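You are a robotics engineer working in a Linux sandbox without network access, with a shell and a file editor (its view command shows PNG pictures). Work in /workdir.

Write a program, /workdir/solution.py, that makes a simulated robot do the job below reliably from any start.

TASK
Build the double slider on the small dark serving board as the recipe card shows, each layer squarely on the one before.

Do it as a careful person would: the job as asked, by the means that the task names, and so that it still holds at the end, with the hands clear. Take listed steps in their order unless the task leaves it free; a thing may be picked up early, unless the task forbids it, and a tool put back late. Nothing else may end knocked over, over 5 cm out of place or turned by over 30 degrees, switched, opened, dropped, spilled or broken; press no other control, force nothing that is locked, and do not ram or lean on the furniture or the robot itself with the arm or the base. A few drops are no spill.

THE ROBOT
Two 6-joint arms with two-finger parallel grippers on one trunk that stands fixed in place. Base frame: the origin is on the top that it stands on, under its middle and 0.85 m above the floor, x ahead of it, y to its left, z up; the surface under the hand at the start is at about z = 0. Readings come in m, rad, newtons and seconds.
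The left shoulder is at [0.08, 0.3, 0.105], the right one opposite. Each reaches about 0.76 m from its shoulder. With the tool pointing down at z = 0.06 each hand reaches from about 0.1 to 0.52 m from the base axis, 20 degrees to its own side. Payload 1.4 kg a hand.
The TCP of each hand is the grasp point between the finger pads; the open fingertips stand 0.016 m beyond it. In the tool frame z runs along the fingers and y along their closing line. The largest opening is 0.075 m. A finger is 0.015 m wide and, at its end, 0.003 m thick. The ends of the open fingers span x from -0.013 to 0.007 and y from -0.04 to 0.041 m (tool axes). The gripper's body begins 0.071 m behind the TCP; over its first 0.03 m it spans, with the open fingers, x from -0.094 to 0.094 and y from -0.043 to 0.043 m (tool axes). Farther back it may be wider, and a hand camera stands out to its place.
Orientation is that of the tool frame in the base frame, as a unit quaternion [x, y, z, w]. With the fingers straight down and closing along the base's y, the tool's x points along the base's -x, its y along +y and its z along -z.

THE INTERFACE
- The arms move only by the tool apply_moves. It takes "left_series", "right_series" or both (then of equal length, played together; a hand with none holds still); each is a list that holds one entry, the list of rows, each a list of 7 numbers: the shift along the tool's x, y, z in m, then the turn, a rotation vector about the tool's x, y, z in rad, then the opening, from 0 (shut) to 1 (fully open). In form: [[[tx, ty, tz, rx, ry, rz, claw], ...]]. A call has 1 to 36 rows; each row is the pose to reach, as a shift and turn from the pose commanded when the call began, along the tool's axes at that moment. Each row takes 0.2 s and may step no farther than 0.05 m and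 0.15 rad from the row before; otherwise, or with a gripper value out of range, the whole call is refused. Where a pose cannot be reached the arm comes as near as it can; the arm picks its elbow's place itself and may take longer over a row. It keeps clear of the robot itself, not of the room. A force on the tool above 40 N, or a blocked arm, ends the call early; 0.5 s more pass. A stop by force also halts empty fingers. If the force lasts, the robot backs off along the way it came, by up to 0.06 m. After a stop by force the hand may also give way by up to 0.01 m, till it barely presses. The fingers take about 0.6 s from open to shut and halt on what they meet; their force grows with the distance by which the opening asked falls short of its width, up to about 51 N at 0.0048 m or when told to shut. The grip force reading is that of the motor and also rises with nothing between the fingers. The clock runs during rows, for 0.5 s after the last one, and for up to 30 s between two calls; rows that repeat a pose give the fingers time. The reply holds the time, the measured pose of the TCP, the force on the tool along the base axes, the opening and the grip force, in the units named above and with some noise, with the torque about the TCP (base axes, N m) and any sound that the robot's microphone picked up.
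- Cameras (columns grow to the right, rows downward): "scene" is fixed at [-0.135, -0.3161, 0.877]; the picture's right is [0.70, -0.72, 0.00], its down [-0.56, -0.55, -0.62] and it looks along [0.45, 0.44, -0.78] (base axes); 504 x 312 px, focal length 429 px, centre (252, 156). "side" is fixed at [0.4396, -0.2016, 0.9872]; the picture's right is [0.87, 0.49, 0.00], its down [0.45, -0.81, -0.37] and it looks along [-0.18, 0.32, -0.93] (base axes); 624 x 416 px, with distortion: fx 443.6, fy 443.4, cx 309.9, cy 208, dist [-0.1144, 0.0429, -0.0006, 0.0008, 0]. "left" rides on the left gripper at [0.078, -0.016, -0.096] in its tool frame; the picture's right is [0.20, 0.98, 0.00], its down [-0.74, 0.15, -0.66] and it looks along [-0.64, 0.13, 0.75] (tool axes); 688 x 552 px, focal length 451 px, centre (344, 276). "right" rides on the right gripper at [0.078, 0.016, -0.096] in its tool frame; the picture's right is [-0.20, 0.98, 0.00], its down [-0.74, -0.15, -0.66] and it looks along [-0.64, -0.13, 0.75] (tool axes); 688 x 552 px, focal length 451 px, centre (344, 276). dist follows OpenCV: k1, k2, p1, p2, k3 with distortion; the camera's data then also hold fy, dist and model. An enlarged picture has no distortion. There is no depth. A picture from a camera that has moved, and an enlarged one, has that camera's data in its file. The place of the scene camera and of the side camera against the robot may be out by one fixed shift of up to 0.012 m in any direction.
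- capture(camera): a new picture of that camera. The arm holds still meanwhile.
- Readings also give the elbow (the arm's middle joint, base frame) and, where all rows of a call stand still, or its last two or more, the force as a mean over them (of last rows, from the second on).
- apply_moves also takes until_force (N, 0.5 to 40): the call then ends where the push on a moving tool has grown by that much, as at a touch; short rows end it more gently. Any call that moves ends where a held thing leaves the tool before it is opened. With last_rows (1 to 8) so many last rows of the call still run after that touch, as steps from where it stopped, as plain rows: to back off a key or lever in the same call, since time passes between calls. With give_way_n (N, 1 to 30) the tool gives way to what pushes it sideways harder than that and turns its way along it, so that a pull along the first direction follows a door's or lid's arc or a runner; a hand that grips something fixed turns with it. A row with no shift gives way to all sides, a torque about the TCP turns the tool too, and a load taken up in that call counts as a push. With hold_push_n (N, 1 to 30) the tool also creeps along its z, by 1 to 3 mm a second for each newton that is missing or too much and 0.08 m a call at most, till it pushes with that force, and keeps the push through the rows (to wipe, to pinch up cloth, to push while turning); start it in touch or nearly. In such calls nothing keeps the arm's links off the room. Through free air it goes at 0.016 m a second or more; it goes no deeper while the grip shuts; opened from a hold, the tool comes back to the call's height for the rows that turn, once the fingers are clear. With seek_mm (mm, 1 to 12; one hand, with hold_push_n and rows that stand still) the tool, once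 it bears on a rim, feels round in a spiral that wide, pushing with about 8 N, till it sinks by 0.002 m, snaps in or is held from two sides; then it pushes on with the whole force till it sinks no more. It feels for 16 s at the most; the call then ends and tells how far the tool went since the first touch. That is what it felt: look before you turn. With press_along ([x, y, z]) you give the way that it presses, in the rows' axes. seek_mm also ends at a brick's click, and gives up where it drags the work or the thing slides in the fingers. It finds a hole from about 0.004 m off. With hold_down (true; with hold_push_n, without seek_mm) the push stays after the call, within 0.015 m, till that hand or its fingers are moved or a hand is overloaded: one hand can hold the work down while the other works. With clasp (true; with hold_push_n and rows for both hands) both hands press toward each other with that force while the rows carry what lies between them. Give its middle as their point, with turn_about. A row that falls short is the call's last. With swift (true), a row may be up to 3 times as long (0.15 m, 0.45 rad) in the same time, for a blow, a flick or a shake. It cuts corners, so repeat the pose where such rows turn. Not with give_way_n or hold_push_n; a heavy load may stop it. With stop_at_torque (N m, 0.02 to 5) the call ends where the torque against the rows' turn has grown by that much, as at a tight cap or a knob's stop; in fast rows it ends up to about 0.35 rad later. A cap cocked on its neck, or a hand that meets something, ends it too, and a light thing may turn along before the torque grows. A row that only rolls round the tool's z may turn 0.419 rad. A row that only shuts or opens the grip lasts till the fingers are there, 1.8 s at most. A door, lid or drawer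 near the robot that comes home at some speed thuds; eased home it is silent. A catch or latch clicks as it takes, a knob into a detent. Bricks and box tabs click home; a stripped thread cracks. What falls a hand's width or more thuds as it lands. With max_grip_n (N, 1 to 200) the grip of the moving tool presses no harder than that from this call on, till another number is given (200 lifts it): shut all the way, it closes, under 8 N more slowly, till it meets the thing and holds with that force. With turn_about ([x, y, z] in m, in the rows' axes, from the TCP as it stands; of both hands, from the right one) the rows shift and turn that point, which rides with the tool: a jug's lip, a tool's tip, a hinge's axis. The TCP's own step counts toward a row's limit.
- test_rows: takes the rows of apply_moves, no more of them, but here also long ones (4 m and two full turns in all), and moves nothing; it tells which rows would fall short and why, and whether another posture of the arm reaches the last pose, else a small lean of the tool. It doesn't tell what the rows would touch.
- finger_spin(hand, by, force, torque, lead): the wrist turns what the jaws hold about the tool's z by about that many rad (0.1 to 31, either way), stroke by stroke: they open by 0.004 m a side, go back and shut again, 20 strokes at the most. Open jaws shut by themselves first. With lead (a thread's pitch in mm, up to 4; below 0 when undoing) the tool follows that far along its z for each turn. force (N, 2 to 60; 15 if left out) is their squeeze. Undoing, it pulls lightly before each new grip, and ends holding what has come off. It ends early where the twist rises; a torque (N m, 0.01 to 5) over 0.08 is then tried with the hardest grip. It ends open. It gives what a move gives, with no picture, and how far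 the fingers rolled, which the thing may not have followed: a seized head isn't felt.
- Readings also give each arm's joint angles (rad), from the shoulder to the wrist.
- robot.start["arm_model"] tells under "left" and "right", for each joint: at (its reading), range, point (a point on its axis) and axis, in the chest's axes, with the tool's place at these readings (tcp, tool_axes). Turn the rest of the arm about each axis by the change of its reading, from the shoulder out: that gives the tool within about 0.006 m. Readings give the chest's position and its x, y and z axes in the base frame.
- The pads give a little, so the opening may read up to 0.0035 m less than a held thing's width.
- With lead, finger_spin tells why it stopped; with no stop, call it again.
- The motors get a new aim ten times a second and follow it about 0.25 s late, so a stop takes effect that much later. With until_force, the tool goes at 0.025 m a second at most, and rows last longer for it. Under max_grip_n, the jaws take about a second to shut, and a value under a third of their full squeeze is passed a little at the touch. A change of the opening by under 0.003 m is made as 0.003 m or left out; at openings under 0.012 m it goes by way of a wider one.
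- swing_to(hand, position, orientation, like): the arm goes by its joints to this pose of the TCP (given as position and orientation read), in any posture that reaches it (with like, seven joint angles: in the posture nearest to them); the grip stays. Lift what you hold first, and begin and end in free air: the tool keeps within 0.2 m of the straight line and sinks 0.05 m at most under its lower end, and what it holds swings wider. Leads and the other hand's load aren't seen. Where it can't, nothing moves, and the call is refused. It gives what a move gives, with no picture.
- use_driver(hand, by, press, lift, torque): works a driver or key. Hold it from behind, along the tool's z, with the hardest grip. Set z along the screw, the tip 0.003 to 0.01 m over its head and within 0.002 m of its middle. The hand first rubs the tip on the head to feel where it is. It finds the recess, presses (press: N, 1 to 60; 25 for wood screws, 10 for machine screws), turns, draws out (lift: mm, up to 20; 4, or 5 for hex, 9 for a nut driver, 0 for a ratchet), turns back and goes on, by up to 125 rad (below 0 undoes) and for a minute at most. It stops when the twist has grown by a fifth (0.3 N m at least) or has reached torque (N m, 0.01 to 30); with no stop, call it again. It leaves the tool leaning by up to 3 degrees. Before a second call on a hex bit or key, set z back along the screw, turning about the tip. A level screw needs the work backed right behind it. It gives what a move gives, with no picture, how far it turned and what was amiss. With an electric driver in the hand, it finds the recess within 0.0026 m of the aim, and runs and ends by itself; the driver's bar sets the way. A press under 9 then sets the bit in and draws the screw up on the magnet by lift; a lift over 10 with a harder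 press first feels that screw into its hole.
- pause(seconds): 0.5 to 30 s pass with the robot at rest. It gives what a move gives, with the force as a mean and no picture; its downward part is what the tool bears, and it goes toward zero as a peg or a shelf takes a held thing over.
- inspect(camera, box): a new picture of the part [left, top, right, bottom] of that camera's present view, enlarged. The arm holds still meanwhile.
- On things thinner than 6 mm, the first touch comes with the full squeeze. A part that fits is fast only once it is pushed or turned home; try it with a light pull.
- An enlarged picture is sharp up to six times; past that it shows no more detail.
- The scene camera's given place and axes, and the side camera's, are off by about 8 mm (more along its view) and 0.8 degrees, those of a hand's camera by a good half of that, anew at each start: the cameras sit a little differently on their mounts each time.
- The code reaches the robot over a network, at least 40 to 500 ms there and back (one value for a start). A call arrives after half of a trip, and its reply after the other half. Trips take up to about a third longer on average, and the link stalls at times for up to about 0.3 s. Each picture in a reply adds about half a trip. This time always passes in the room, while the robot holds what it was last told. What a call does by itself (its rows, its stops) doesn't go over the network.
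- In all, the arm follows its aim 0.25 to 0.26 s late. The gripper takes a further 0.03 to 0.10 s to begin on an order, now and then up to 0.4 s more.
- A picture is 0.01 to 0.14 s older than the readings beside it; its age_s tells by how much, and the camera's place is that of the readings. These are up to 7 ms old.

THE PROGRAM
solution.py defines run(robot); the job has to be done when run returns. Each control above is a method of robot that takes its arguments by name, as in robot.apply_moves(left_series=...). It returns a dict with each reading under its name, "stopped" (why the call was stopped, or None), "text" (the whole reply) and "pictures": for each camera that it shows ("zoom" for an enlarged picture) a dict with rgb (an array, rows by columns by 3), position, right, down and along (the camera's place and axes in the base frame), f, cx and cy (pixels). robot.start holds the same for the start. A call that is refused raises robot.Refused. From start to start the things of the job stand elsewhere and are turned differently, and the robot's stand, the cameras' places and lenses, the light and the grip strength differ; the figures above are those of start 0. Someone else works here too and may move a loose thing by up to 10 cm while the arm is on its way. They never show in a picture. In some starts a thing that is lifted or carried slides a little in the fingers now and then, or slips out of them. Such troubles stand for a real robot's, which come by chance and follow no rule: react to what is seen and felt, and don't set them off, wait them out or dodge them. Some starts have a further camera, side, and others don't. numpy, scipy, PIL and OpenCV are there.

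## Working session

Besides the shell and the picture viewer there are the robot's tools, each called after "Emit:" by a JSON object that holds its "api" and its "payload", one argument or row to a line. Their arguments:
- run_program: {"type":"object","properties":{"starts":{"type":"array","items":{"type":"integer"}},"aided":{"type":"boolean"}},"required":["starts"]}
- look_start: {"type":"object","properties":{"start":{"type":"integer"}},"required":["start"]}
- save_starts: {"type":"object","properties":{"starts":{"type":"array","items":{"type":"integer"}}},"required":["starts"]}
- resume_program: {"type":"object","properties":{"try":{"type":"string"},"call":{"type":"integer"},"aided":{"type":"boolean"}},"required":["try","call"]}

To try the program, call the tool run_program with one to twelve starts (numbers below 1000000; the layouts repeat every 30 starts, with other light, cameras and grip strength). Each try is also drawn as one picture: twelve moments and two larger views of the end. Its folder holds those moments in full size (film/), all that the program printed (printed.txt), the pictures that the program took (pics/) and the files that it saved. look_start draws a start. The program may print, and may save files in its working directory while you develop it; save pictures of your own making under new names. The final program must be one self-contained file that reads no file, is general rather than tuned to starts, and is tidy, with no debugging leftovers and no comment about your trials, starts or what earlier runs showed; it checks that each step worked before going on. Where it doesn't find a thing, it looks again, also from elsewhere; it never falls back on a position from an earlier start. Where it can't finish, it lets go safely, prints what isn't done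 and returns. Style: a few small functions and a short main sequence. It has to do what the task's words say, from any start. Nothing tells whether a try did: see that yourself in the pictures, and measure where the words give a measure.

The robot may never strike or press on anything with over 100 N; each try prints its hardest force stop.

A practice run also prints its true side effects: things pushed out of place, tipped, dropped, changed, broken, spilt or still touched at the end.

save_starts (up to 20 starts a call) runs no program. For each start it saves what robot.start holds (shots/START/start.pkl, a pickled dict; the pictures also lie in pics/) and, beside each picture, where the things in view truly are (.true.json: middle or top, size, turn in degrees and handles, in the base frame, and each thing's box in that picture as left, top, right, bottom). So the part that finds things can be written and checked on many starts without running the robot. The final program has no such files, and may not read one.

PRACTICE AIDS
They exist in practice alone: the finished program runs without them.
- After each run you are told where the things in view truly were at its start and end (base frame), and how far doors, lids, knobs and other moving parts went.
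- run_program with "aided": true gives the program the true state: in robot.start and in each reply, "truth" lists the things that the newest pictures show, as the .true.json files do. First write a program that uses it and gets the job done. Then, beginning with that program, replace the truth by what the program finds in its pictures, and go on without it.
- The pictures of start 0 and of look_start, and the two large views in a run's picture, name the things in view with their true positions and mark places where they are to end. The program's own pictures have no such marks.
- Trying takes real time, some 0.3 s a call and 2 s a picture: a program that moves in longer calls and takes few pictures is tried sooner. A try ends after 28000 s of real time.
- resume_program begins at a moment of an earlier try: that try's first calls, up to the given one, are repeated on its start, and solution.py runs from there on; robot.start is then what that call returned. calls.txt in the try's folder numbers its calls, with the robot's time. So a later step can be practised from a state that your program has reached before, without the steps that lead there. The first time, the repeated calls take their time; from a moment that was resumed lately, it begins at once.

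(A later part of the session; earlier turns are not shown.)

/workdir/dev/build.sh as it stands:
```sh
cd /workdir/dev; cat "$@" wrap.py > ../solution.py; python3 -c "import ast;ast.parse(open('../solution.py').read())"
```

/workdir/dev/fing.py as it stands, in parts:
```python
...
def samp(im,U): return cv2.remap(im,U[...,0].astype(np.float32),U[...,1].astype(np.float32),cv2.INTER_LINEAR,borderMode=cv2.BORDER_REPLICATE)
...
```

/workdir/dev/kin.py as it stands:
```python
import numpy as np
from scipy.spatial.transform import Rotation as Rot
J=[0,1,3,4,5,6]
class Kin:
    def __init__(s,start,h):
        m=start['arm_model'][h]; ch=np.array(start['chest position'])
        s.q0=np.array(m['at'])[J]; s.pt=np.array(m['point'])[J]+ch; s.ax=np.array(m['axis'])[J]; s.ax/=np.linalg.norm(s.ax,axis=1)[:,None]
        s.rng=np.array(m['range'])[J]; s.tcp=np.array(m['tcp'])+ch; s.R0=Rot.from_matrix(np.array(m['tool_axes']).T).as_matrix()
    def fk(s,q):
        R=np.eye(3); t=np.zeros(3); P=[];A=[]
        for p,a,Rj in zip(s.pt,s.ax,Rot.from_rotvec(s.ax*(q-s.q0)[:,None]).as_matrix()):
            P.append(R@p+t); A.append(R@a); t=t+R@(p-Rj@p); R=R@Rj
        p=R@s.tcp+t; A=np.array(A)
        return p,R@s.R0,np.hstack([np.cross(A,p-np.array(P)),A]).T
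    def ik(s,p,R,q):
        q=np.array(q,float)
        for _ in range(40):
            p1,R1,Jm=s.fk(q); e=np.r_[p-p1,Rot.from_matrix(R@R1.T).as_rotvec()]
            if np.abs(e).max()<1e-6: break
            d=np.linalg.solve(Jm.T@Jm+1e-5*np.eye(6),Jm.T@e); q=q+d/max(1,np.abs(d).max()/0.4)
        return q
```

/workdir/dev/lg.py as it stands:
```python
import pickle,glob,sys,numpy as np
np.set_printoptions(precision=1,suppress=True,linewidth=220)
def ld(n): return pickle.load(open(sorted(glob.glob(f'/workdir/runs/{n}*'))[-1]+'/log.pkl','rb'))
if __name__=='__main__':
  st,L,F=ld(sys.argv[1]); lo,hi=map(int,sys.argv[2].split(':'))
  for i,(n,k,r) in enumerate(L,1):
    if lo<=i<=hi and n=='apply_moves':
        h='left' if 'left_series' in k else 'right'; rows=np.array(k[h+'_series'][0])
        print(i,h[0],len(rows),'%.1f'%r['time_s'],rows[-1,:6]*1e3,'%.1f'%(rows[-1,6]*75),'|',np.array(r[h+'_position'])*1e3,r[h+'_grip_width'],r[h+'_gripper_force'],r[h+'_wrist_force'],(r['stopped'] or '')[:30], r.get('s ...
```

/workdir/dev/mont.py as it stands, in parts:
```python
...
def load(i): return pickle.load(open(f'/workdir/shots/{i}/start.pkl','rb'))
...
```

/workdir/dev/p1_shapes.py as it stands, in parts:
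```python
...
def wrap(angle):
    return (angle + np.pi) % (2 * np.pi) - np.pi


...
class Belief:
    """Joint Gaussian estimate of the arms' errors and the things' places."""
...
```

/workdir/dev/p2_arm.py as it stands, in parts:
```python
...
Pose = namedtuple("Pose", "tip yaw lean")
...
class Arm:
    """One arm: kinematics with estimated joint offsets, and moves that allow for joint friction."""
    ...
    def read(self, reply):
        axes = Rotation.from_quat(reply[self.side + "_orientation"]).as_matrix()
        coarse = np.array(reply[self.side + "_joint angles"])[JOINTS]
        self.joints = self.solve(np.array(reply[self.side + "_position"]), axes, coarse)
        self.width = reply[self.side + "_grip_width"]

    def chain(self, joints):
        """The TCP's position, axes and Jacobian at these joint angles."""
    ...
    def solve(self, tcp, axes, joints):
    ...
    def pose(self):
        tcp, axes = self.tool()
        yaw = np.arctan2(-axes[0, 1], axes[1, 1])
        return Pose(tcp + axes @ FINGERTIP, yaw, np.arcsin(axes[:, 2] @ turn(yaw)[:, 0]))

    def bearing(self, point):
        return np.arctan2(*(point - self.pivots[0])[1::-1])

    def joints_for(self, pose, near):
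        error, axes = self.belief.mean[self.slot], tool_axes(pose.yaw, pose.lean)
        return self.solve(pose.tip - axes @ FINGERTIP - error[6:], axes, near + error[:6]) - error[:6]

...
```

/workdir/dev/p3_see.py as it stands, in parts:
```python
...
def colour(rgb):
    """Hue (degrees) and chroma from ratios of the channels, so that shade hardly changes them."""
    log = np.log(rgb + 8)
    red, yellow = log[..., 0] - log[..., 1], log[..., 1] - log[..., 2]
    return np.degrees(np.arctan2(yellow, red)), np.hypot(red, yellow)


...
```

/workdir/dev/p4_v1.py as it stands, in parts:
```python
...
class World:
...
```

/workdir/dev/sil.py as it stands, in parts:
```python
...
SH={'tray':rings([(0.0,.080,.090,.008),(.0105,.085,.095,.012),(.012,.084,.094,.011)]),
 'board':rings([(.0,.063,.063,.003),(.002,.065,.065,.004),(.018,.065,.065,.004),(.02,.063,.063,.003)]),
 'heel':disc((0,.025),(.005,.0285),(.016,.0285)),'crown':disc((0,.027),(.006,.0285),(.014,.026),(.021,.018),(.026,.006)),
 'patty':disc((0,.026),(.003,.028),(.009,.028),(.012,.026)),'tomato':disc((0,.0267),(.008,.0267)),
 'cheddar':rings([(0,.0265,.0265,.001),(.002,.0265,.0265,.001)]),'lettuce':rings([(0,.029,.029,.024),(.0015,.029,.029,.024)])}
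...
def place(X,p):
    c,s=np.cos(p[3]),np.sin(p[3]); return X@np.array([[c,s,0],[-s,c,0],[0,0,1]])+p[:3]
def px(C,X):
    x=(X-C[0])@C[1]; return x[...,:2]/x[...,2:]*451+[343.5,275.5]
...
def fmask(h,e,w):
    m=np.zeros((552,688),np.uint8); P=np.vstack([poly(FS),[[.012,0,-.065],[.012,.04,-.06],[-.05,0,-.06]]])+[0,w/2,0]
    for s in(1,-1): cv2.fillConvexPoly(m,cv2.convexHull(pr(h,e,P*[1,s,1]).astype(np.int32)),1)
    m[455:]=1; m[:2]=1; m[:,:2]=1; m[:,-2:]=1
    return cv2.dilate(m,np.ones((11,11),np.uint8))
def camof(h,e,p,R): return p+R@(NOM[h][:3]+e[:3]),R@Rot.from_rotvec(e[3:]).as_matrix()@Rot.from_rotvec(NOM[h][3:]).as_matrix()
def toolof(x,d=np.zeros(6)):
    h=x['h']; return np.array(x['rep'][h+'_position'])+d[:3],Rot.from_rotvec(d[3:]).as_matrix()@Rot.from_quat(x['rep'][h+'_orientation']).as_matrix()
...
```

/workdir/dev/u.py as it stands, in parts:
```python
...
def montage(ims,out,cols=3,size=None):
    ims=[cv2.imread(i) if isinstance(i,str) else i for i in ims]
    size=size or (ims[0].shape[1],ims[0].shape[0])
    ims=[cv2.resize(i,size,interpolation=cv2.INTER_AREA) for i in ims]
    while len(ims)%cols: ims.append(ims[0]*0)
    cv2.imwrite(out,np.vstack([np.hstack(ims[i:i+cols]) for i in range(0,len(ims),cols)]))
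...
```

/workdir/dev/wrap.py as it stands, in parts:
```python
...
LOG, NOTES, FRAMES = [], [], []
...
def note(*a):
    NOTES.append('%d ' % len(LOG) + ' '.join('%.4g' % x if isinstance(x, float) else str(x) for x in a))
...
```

View /workdir/dev/m.png

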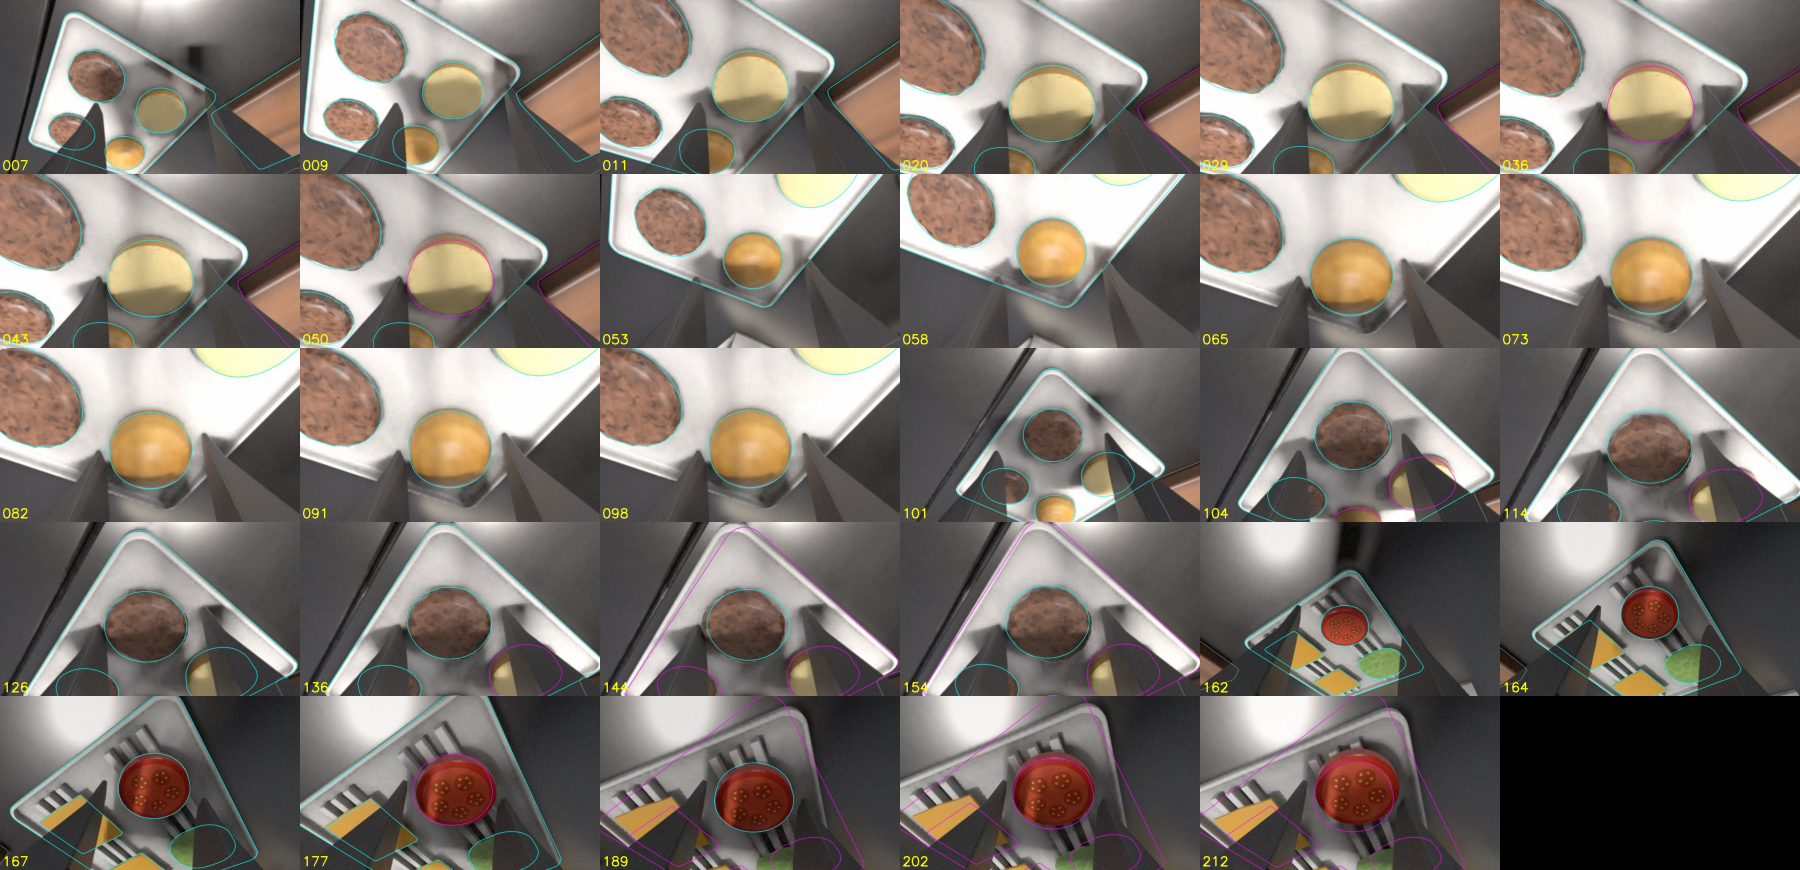

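```bash
cd /workdir/dev; cat > tx.py <<'E'
from lg import *
import re
st,L,F=ld(sys.argv[1]); last=None
for i,(n,k,r) in enumerate(L,1):
    if n=='apply_moves':
        x=[l for l in r['text'].split('\n') if not re.match(r'(time_s|left_|right_|chest|(left|right) joints allow)',l)]
        key=re.sub(r'[\d.]','',str(x))
        if x and key!=last: print(i,x)
        last=key
E
python3 tx.py 008_start0 | cut -c1-330; python3 tx.py 008_start3 | head -8| cut -c1-400; python3 -c "
from lg import *
st,L,F=ld('008_start3'); np.set_printoptions(precision=3)
for i in (162,163,169,171,172): print(i,L[i-1][2]['left_joint angles'],L[i-1][2]['left_elbow'])"
```

```text
150 ['stopped in row 3 (right hand): the held thing left the tool; the commanded pose is now the measured one']
169 ['stopped in row 2 (left hand): the held thing left the tool; the commanded pose is now the measured one']
181 ['stopped in row 2 (left hand): the held thing left the tool; the commanded pose is now the measured one']
156 ['stopped in row 3 (right hand): the held thing left the tool; the commanded pose is now the measured one']
158 ['stops so far: 1, the hardest at 40 N', 'stopped in row 3 (right hand): the force on the tool passed its limit at 40 N (the readings are from after the stop); the commanded pose is now the measured one']
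159 ['stops so far: 1, the hardest at 40 N']
169 ["left hand out of reach, approached as far as the arm can: row 1 (row 1: the arm would meet the robot's body; short by 0.008 m and 0.035 rad)", 'stops so far: 1, the hardest at 40 N']
173 ['left hand out of reach, approached as far as the arm can: row 2 (row 2: joint 4 at its end (1 is at the shoulder); short by 0.04 m and 0.035 rad)', 'stops so far: 1, the hardest at 40 N']
180 ['stops so far: 1, the hardest at 40 N']
181 ['left hand out of reach, approached as far as the arm can: row 1 (row 1: joint 4 at its end (1 is at the shoulder); short by 0.041 m and 0.052 rad)', 'stops so far: 1, the hardest at 40 N']
187 ['stops so far: 1, the hardest at 40 N']
162 [-0.258, -0.195, 0.0, 1.995, 1.346, 1.574, -0.009] [0.0303, 0.2921, 0.3639]
163 [0.745, -0.428, 0.0, 2.267, 1.213, 1.569, 0.009] [-0.0061, 0.3611, 0.3448]
169 [0.716, -0.424, 0.0, 2.306, 1.18, 1.552, -0.012] [-0.0069, 0.3582, 0.3461]
171 [0.714, -0.422, 0.0, 2.306, 1.171, 1.545, -0.019] [-0.0069, 0.3582, 0.3461]
172 [0.668, -0.576, 0.0, 2.265, 1.368, 1.525, -0.106] [-0.0371, 0.377, 0.3259]
```

View /workdir/runs/008_start3/film.png

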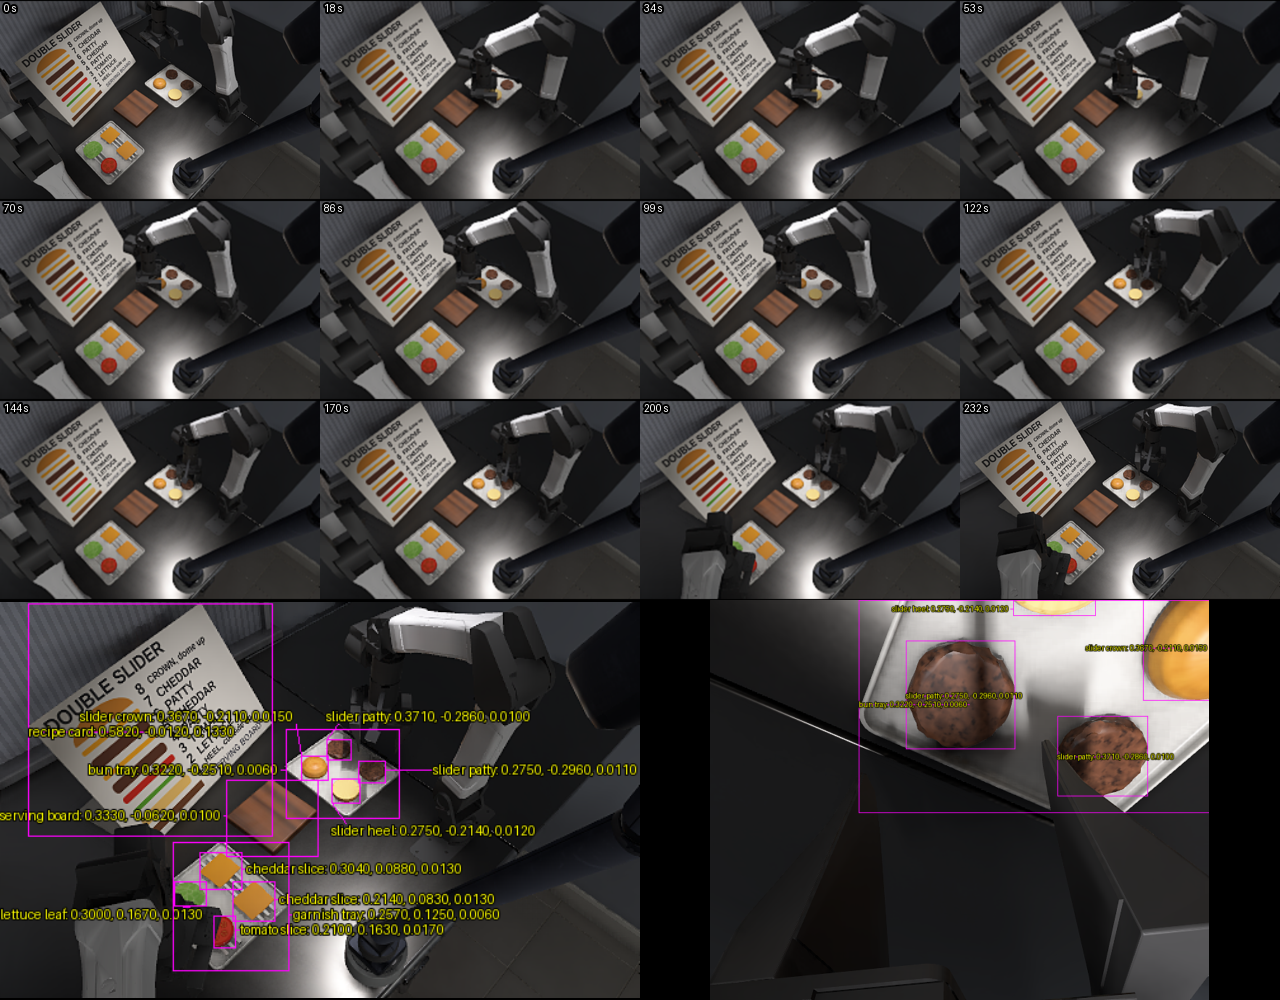

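```bash
cd /workdir/dev
cat > fr.py <<'E'
from lg import *
sys.path.insert(0,'..'); import solution as S
from scipy.spatial.transform import Rotation as Rot
class R: pass
def series(run,h):
    st,L,F=ld(run); r=R(); r.start=st; a=S.Arm(r,h,S.Belief()); aim=a.joints; out=[]
    for i,(n,k,rep) in enumerate(L,1):
        if n=='apply_moves' and h+'_series' in k:
            row=np.array(k[h+'_series'][0][-1]); p,A,_=a.chain(aim); aim0=aim; aim=a.solve(p+A@row[:3],A@Rot.from_rotvec(row[3:6]).as_matrix(),aim)
            q0=a.joints; a.read(rep)
            if 'out of reach' in rep['text']: break
            if rep['stopped']: aim=a.joints; continue
            out.append((i,a.joints-q0,aim-a.joints,aim-aim0,len(k[h+'_series'][0])))
    return out
if __name__=='__main__':
    np.set_printoptions(precision=0,formatter={'float':lambda x:'%5.0f'%x})
    for i,dq,lag,da,n in series(sys.argv[1],sys.argv[2])[:int(sys.argv[3])]: print('%3d %2d'%(i,n),da*1e3,dq*1e3,lag*1e3)
E
python3 fr.py 008_start3 right 62
```

```text
  1  8 [ -264  -645   719   -73    25   -21] [ -258  -628   703   -79    17   -12] [   -6   -17    16     7     8   -10]
  2 16 [  588   -50   156  -130   -22  -452] [  574   -56   154  -108    -9  -451] [    7   -11    18   -16    -5   -10]
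  4  2 [    0     0     0     0     0     0] [    2     0     3    -4    -0    -6] [    5   -11    14   -12    -5    -4]
  6  2 [    0     0     0     0     0     0] [    0    -0     1    -0     0     0] [    5   -11    14   -12    -5    -4]
  8  5 [   88   226   -98   -70    27    75] [   89   205   -69   -80    12    60] [    4    10   -15    -2    10    11]
 10  3 [    7   106    51  -140   -27     9] [    3   105    25  -128    -4    10] [    8    11    10   -13   -13     9]
 11  2 [    1   -29   -32    -0    -2    -0] [   -2    -2    -2    -4    -4     0] [   11   -16   -20    -9   -12     9]
 12  2 [    2    -1    -2    19     0     0] [    2    -2    -1     3    -2     0] [   11   -15   -21     6   -10     9]
 14  5 [    1    65    86  -108     0     0] [    8    29    58   -91    -0     6] [    3    21     7   -11    -9     3]
 15  2 [  -15     3   -33    20    -0   -19] [   -7     7    -3     2    -2    -4] [   -5    17   -23     7    -7   -12]
 16  2 [    0    -0    -2     0    19    -1] [    1    -0    -1    -1     4    -8] [   -6    17   -24     8     7    -5]
 17  2 [    0     0     0     0     0     0] [   -1     4    -4     0     0    -1] [   -6    12   -19     8     7    -5]
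 18  4 [    0   -50   -32    50   -21    21] [   -2   -18   -31    43    -4     3] [   -4   -20   -20    14    -9    13]
 20  3 [   13    51    64   -69    19     2] [    4    20    33   -44     4     4] [    5    11    10   -10     6    11]
 21  2 [  -12   -34     0    22   -19    -0] [   -5    -5     4     1    -4    -0] [   -3   -18     6    10    -9    12]
 22  2 [   11    -0   -32     0    18     0] [    5     1    -3     1     2     1] [    3   -19   -22     9     7    11]
 23  2 [    0     0     0     0     0     0] [   -1    -0    -2    -2     0     1] [    4   -19   -20    11     7    10]
 25  2 [  -15    -5    36    -0   -22   -26] [   -5    -5     3     3    -6   -10] [   -6   -19    13     8    -9    -7]
 26  2 [    0     0     0     0     0     0] [    0    -3     4     1    -0     0] [   -6   -16    10     7    -9    -7]
 27  3 [   -1   -19   -64    47    17    19] [   -2   -19   -35    46     2     0] [   -5   -16   -19     9     7    12]
 29  4 [    0    51    65   -71   -18     0] [    0    19    34   -50    -4     2] [   -5    15    12   -13    -7    10]
 30  2 [    0     0     0     0     0     0] [    1     5     4    -3     2     5] [   -5     9     8   -10    -9     5]
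 32  2 [   -2   -31   -31     0    -0   -21] [   -6    -0    -6    -0    -4   -13] [   -1   -22   -17   -10    -5    -3]
 33  2 [    0     0     0     0     0     0] [    2     0    -4    -0     2    -0] [   -3   -22   -13    -9    -7    -3]
 34  3 [    9   -21   -29    69     0    19] [    3   -28   -21    47    -0     5] [    3   -15   -21    12    -7    11]
 36  4 [   -0    52    62   -71    15    -0] [   -0    24    31   -45     2     4] [    3    14     9   -14     6     7]
 37  2 [    0    -0   -32    -1    -0   -17] [   -1     0    -4    -2     0    -4] [    4    14   -19   -14     6    -6]
 38  2 [    0     0     0     0     0     0] [    1     2    -1    -1    -0     1] [    4    12   -17   -13     6    -7]
 40  2 [   -9   -33    32    -0   -16    -3] [   -2    -1     1     0    -2    -4] [   -3   -21    14   -13    -8    -7]
 41  2 [    0     0     0     0     0     0] [    0    -2     1    -1    -0     1] [   -4   -18    13   -12    -8    -7]
 42  3 [   -0   -21   -61    72    -0    -0] [   -2   -15   -34    47    -2    -1] [   -1   -25   -15    14    -6    -7]
 44  3 [    7    52    63   -74    14     0] [    2    20    33   -45     4    -2] [    3     7    16   -15     4    -5]
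 45  2 [    0     0     0     0     0     0] [    3     1     1    -8     2     3] [    0     7    14    -7     2    -7]
 47  2 [   -8   -37     3    25   -15    -3] [   -4   -11     7     4    -4    -3] [   -4   -20    11    13    -9    -7]
 48  2 [    0     0     0     0     0     0] [   -1    -4     3     2     0     1] [   -3   -15     8    11    -9    -8]
 49  3 [   -0   -18   -62    51    -1    -0] [   -2   -14   -36    48    -2    -4] [   -1   -20   -18    14    -8    -5]
 51  4 [    6    51    60   -77     0    18] [    4    15    29   -48     2     4] [    1    16    14   -15   -10     9]
 52  2 [   -7     3     1    -0     0   -17] [   -2     8     0    -1    -0     0] [   -4    10    14   -14   -10    -8]
 53  2 [    0     0     0     0     0     0] [   -3    -2     2    -2    -2    -1] [   -2    12    12   -12    -8    -7]
 55  4 [   -0   -99  -179   242    -0    -0] [   -0   -66  -148   212     0    -7] [   -1   -21   -19    17    -8    -1]
 56  6 [ -121   282  -290    39     0  -169] [ -114   245  -291    44     2  -160] [   -8    17   -18    13   -10   -10]
 58  3 [   30    77   -26   -78    -0    51] [   14    75   -26   -48    -2    27] [    8    18   -18   -18    -8    14]
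 59  2 [    3     2     0    -2     0     2] [    1     2    -2    -0    -0     4] [    9    17   -16   -19    -8    12]
 60  2 [    2     1    32    -1    15     0] [    3     2     1    -6     2     1] [    8    16    14   -15     5    11]
 62  7 [    4    36    87  -122   -15     2] [    3    34    86  -124    -2     2] [    8    18    14   -13    -7    12]
 63  2 [   -0     1    -0    30    14    -0] [    4     3     2    11     4     2] [    4    17    12     7     3     9]
 64  2 [  -14    -0   -32   -29   -13   -20] [   -9     1    -5    -6    -3    -7] [   -1    16   -15   -16    -7    -3]
 65  2 [   14   -38    32    -1    -0    20] [    5     0    -0    -0    -0     0] [    9   -22    17   -17    -7    17]
 66  2 [    0     0     0     0     0     0] [    0    -0     0    -0    -0     7] [    8   -22    17   -17    -7    10]
 67  3 [   -0   -16   -60    71    12   -18] [    2   -18   -22    42     2    -1] [    6   -20   -21    12     3    -6]
 69  3 [  -11    54    62   -71     0    -0] [   -4    17    24   -39     0     1] [   -2    17    17   -21     3    -7]
 70  2 [   12    -0     0    -2    -0     0] [    6     1     2    -5    -0    -3] [    4    16    15   -18     3    -4]
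 71  2 [  -11    -0     0     0    -0    20] [   -4     1    -0    -1    -0     7] [   -3    15    15   -18     3     9]
 72  2 [    0     0     0     0     0     0] [   -0     0     0    -0     0    -0] [   -3    15    15   -17     3     9]
 74  2 [   -4   -38     4    -3   -14   -25] [   -2    -1     5    -6    -2    -6] [   -5   -21    14   -15    -9   -10]
 75  2 [    0     0     0     0     0     0] [   -0    -1     1    -2    -0    -5] [   -5   -20    12   -13    -8    -6]
 76  4 [   -1   -16   -64    74    -1    -0] [   -1   -13   -29    46     0    -1] [   -5   -23   -22    15   -10    -5]
 78  3 [   -1    53    63   -72    -0    17] [   -4    11    35   -47    -4     2] [   -2    20     5   -10    -6    11]
 79  2 [   11     1   -36    30    13     0] [    6     7   -13    12     5     0] [    3    14   -17     9     2    11]
 80  2 [    0     0     0     0     0     0] [   -2     0    -1     1    -2     1] [    4    14   -17     8     4    10]
 82  2 [    0   -39    31   -25     0   -19] [    1    -4     5    -7     1    -4] [    4   -21    10   -10     3    -6]
 83  2 [    0     0     0     0     0     0] [    1     2    -0    -2    -0     1] [    3   -23    10    -8     3    -6]
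```

```bash
cd /workdir/dev; cat > x2.py <<'E'
def run(robot):
    world = World(robot); arm = world.arms[0]
    def test(pose):
        j = arm.joints_for(pose, arm.home + [-arm.bearing(pose.tip), 0, 0, 0, 0, wrap(pose.yaw - arm.bearing(pose.tip))])
        o, a, _ = arm.chain(arm.aim); p, g, _ = arm.chain(j)
        r = robot.test_rows(left_series=[[[*map(float, (p - o) @ a), *map(float, Rotation.from_matrix(a.T @ g).as_rotvec()), 1]]])
        return r, j
    first = True
    for lean in (-.15, 0, .2, .4):
        for z in (.01, .05, .10):
            out = []
            for dy in (0, .7, 1.4):
                lo, hi, why = .08, .30, ''
                for _ in range(5):
                    m = (lo + hi) / 2
                    r, j = test(Pose(np.r_[.06 + m * np.cos(.4), .3 - m * np.sin(.4), z], -.4 + dy, lean))
                    bad = 'short by' in r['text'] or 'out of reach' in r['text']
                    if first or (bad and len(NOTES) < 2): note(r.keys(), r['text'][:700]); first = False
                    if bad: lo = m; why = r['text']
                    else: hi = m
                out.append('%.3f %s' % (hi, 'body' if 'body' in why else 'joint' if 'its end' in why else '?'))
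            note(lean, z, *out)
    for yaw in (-1.2, -.6, 0, .6):
        out = []
        for ang in (-.5, 0, .5, 1):
            lo, hi, why = .06, .30, ''
            for _ in range(5):
                m = (lo + hi) / 2
                r, j = test(Pose(np.r_[m * np.cos(ang), m * np.sin(ang), .04], yaw, 0))
                if 'short by' in r['text'] or 'out of reach' in r['text']: lo = m; why = r['text']
                else: hi = m
            out.append('%.3f %s' % (hi, 'body' if 'body' in why else 'joint' if 'its end' in why else 'arm' if 'other' in why else '?'))
        note('pole', yaw, *out)
E
sh build.sh p1_shapes.py p2_arm.py p3_see.py p4_v1.py x2.py; python3 -c "
from lg import *
st,L,F=ld('008_start3'); print({k:v for k,v in L[2][2]['pictures']['right'].items() if k!='rgb'}); print({k:v for k,v in st['pictures']['right'].items() if k!='rgb'})"
```

```text
{'position': array([ 0.2, -0.3,  0.2]), 'right': array([-0.5,  0.8,  0. ]), 'down': array([0.6, 0.4, 0.7]), 'along': array([ 0.6,  0.4, -0.8]), 'f': 451.0, 'cx': 344.0, 'cy': 276.0, 'age_s': 0.025}
{'position': array([ 0.3, -0.3,  0.2]), 'right': array([0.2, 1. , 0. ]), 'down': array([ 0.7, -0.2,  0.6]), 'along': array([ 0.6, -0.1, -0.8]), 'f': 451.0, 'cx': 344.0, 'cy': 276.0, 'age_s': 0.033}
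```

Emit:
{"api": "run_program", "payload": {
  "starts": [0],
  "aided": true
}}

```text
start 0: the program ran to its end; ended at 25 s after 260 calls; force stops 0; side effects: none; picture: runs/009_start0/film.png
truly, at the start (base frame, m): slider heel middle [0.273, -0.113, 0.012]; lettuce leaf middle [0.398, 0.252, 0.013], its own corners [[0.375, 0.279, 0.013], [0.372, 0.229, 0.013], [0.42, 0.226, 0.013], [0.423, 0.275, 0.013]], 100% lying open; tomato slice middle [0.308, 0.258, 0.017]; slider patty middle [0.274, -0.193, 0.011]; slider patty middle [0.365, -0.189, 0.01]; cheddar slice middle [0.303, 0.178, 0.013], its own corners [[0.278, 0.206, 0.013], [0.275, 0.154, 0.013], [0.328, 0.15, 0.013], [0.331, 0.203, 0.013]], 100% lying open; cheddar slice middle [0.393, 0.172, 0.013], its own corners [[0.366, 0.199, 0.013], [0.367, 0.146, 0.013], [0.42, 0.146, 0.013], [0.42, 0.199, 0.013]], 100% lying open; slider crown middle [0.363, -0.113, 0.015]; serving board middle [0.204, 0.026, 0.01], turned -15.0 degrees; garnish tray middle [0.351, 0.215, 0.006], turned -94.0 degrees; bun tray middle [0.318, -0.152, 0.006], turned -90.0 degrees; recipe card middle [0.606, 0.115, 0.133], turned -99.0 degrees
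truly, at the end (base frame, m): slider heel middle [0.273, -0.113, 0.012]; lettuce leaf middle [0.398, 0.252, 0.013], its own corners [[0.375, 0.279, 0.013], [0.372, 0.229, 0.013], [0.42, 0.226, 0.013], [0.423, 0.275, 0.013]], 100% lying open; tomato slice middle [0.308, 0.258, 0.017]; slider patty middle [0.274, -0.193, 0.011]; slider patty middle [0.365, -0.189, 0.01]; cheddar slice middle [0.303, 0.178, 0.013], its own corners [[0.278, 0.206, 0.013], [0.275, 0.154, 0.013], [0.328, 0.15, 0.013], [0.331, 0.203, 0.013]], 100% lying open; cheddar slice middle [0.393, 0.172, 0.013], its own corners [[0.366, 0.199, 0.013], [0.367, 0.146, 0.013], [0.42, 0.146, 0.013], [0.42, 0.199, 0.013]], 100% lying open; slider crown middle [0.363, -0.113, 0.015]; serving board middle [0.204, 0.026, 0.01], turned -15.0 degrees; garnish tray middle [0.351, 0.215, 0.006], turned -94.0 degrees; bun tray middle [0.318, -0.152, 0.006], turned -90.0 degrees; recipe card middle [0.606, 0.115, 0.133], turned -99.0 degrees
```

```bash
cd /workdir; cat runs/009*/notes.txt
```

```text
1 dict_keys(['stopped', 'text', 'every row is in reach', 'truth', 'pictures']) every row is in reach
2 dict_keys(['stopped', 'text', 'left hand would fall short', 'truth', 'pictures']) left hand would fall short: row 1 (row 1: the arm would meet the robot's body; short by 0.015 m and 0.035 rad; no clear posture reaches the last pose from here; it does with the tool turned by [-0.105, 0.244, 0.035] rad about the base axes)
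15 -0.15 0.01 0.149 body 0.087 ? 0.128 body
30 -0.15 0.05 0.121 body 0.087 ? 0.121 body
45 -0.15 0.1 0.087 ? 0.094 body 0.108 body
60 0 0.01 0.169 body 0.094 body 0.135 body
75 0 0.05 0.149 body 0.094 body 0.128 body
90 0 0.1 0.094 body 0.094 body 0.114 body
105 0.2 0.01 0.197 body 0.114 body 0.135 body
120 0.2 0.05 0.176 body 0.108 body 0.135 body
135 0.2 0.1 0.121 body 0.094 body 0.114 body
150 0.4 0.01 0.211 body 0.128 body 0.135 body
165 0.4 0.05 0.204 body 0.128 body 0.135 body
180 0.4 0.1 0.163 body 0.094 body 0.114 joint
200 pole -1.2 0.082 body 0.098 body 0.098 body 0.112 body
220 pole -0.6 0.105 body 0.075 body 0.098 body 0.098 body
240 pole 0 0.075 body 0.098 body 0.098 body 0.090 body
260 pole 0.6 0.098 body 0.075 body 0.068 ? 0.300 body
```

```bash
cd /workdir/dev; cat > pv.py <<'E'
from lg import *; from u import *
sys.path.insert(0,'..'); import solution as S
st,L,F=ld('007'); ims=[]
for i in (109,114,122,135,178):
    p=list(L[i-1][2]['pictures'].values())[0]; rgb=p['rgb'][:400].astype(np.float32)
    g=lambda s:cv2.GaussianBlur(rgb,(0,0),s)
    h,c=S.colour(g(2.5)); l=lambda s:np.log(g(s).mean(-1)+8)
    tex=np.abs(l(1.5)-l(4)); tex=cv2.medianBlur(np.clip(tex*4000,0,255).astype(np.uint8),15)
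    ims+=[(255*(rgb[:,:,::-1]/255)**.7).astype(np.uint8),cv2.applyColorMap(np.clip((h-15)*8,0,255).astype(np.uint8),cv2.COLORMAP_JET)*(c>.12)[...,None].astype(np.uint8),cv2.applyColorMap(np.clip(c*400,0,255).astype(np.uint8),cv2.COLORMAP_JET),cv2.applyColorMap(tex,cv2.COLORMAP_JET)]
montage(ims,'m.png',4,(430,250))
E
python3 pv.py
```

```text
(no output)
```

View /workdir/dev/m.png

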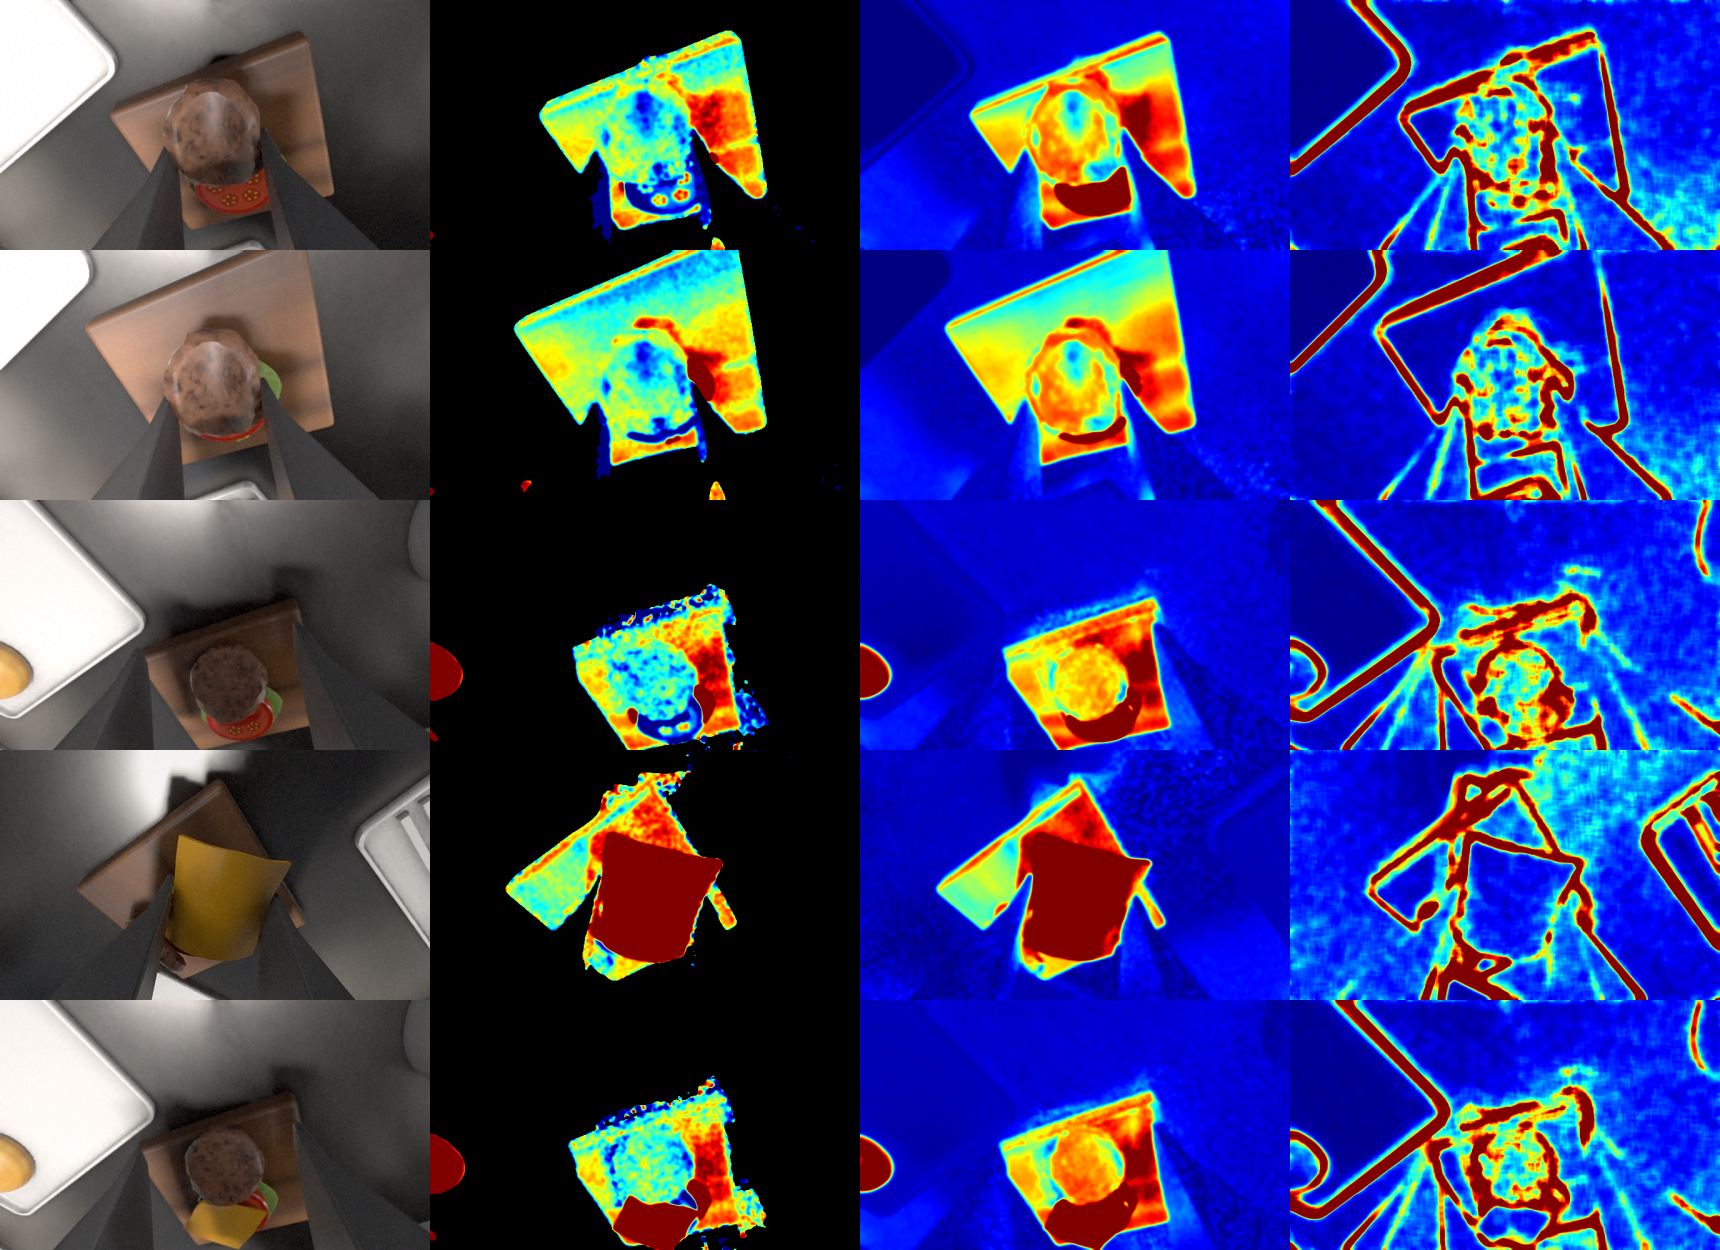

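```bash
cd /workdir/dev; cat > spk.py <<'E'
from sil import *
np.set_printoptions(precision=1,suppress=True,linewidth=200)
R=pickle.load(open('ba.pkl','rb')); rng=np.random.default_rng(0)
def speckle(rgb,s,sm):
    g=cv2.GaussianBlur(np.log(rgb.mean(-1)+20),(0,0),s)
    xx,yy,xy=(cv2.Sobel(g,-1,*d)/4 for d in((2,0),(0,2),(1,1)))
    low=np.abs(np.abs(xx+yy)/2-np.hypot((xx-yy)/2,xy))*s*s*1e3
    return cv2.GaussianBlur(low,(0,0),sm)
for s in (1.8,2.5,3.5):
  print(s)
  for run,(P,TH) in R.items():
    D={}
    for x in P:
        C=camof(x['h'],x['e'],*toolof(x,x['d'])); m=cv2.erode(1-fmask(x['h'],x['e'],x['w']),np.ones((15,15))); im=speckle(x['pic']['rgb'].astype(np.float32),s,6)
        for k,p in TH:
            if k not in('patty','board') or np.linalg.norm(p[:3]-C[0])>.21: continue
            h=SH[k][:,2].max(); r=.052 if k=='board' else .017; X=np.c_[rng.uniform(-r,r,(100,2)),np.full(100,h)]
            U=px(C,place(X,p)); ok=(samp(m,U[None])[0]>0)&(U[:,0]>0)&(U[:,0]<687)&(U[:,1]>0)
            if ok.sum()>25: D.setdefault(k,[]).append(samp(im,U[ok][None])[0])
    print('  ',run,*[(k,np.percentile(np.concatenate(v),[5,25,50,75,95])) for k,v in sorted(D.items())])
E
python3 spk.py
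```

```text
1.8
   005_start0 ('board', array([1.7, 2.9, 4.3, 5.4, 6.5])) ('patty', array([ 3.8,  5.5,  6.9,  8.6, 10.7]))
   005_start1 ('board', array([1. , 1.4, 2. , 2.4, 3.2])) ('patty', array([ 3.4,  5.2,  7.1,  9.4, 12.7]))
   005_start12
   005_start15 ('patty', array([ 5.7,  6.9,  8. ,  9.8, 12.6]))
   005_start19 ('board', array([1.1, 1.5, 2. , 2.4, 3. ])) ('patty', array([ 3.3,  4.7,  5.9,  7.1, 10.1]))
   005_start2 ('patty', array([ 5.1,  6.4,  8. ,  9.9, 13.2]))
   005_start7 ('board', array([1.3, 1.6, 1.9, 2.2, 3. ])) ('patty', array([3.4, 4.8, 5.9, 7.3, 9.2]))
   005_start9 ('board', array([1.3, 2.4, 3.2, 3.8, 4.8])) ('patty', array([ 2.7,  5.6,  7. ,  8.5, 10.7]))
2.5
   005_start0 ('board', array([1.5, 2.5, 3.6, 4.6, 5.7])) ('patty', array([ 4.6,  6.8,  8.3, 10.6, 14. ]))
   005_start1 ('board', array([1. , 1.5, 2. , 2.5, 3.7])) ('patty', array([ 4.3,  7.3,  9.1, 12. , 16. ]))
   005_start12
   005_start15 ('patty', array([ 6.2,  8. ,  9.4, 11.4, 14.9]))
   005_start19 ('board', array([1. , 1.4, 1.9, 2.4, 3.2])) ('patty', array([ 3.9,  5.1,  6.9,  8.8, 11.5]))
   005_start2 ('patty', array([ 6.2,  7.5,  9.5, 12.3, 16.5]))
   005_start7 ('board', array([1.1, 1.6, 1.8, 2.5, 3.8])) ('patty', array([ 4. ,  5.4,  6.7,  8.2, 11. ]))
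   005_start9 ('board', array([1.3, 1.9, 2.9, 3.6, 5.5])) ('patty', array([ 3.3,  6.2,  7.9, 10. , 12.7]))
3.5
   005_start0 ('board', array([1.4, 2.4, 3.4, 4.2, 5.8])) ('patty', array([ 5.6,  7.4,  9.8, 12.5, 16.4]))
   005_start1 ('board', array([0.9, 1.4, 2. , 2.7, 6. ])) ('patty', array([ 5.7,  8.7, 11.3, 14.5, 19.4]))
   005_start12
   005_start15 ('patty', array([ 6.5,  8.5, 10.5, 13.1, 18.1]))
   005_start19 ('board', array([1. , 1.4, 1.9, 2.7, 4.4])) ('patty', array([ 4.5,  6.1,  7.6, 10.1, 13.3]))
   005_start2 ('patty', array([ 7.1,  8.7, 10.8, 14. , 18.9]))
   005_start7 ('board', array([1.2, 1.6, 2.1, 3. , 6.3])) ('patty', array([ 4.9,  6.1,  7.3,  9.9, 14.4]))
   005_start9 ('board', array([0.9, 2.2, 3.1, 4.9, 8.7])) ('patty', array([ 3.6,  7.4,  9.8, 12.5, 16.4]))
```

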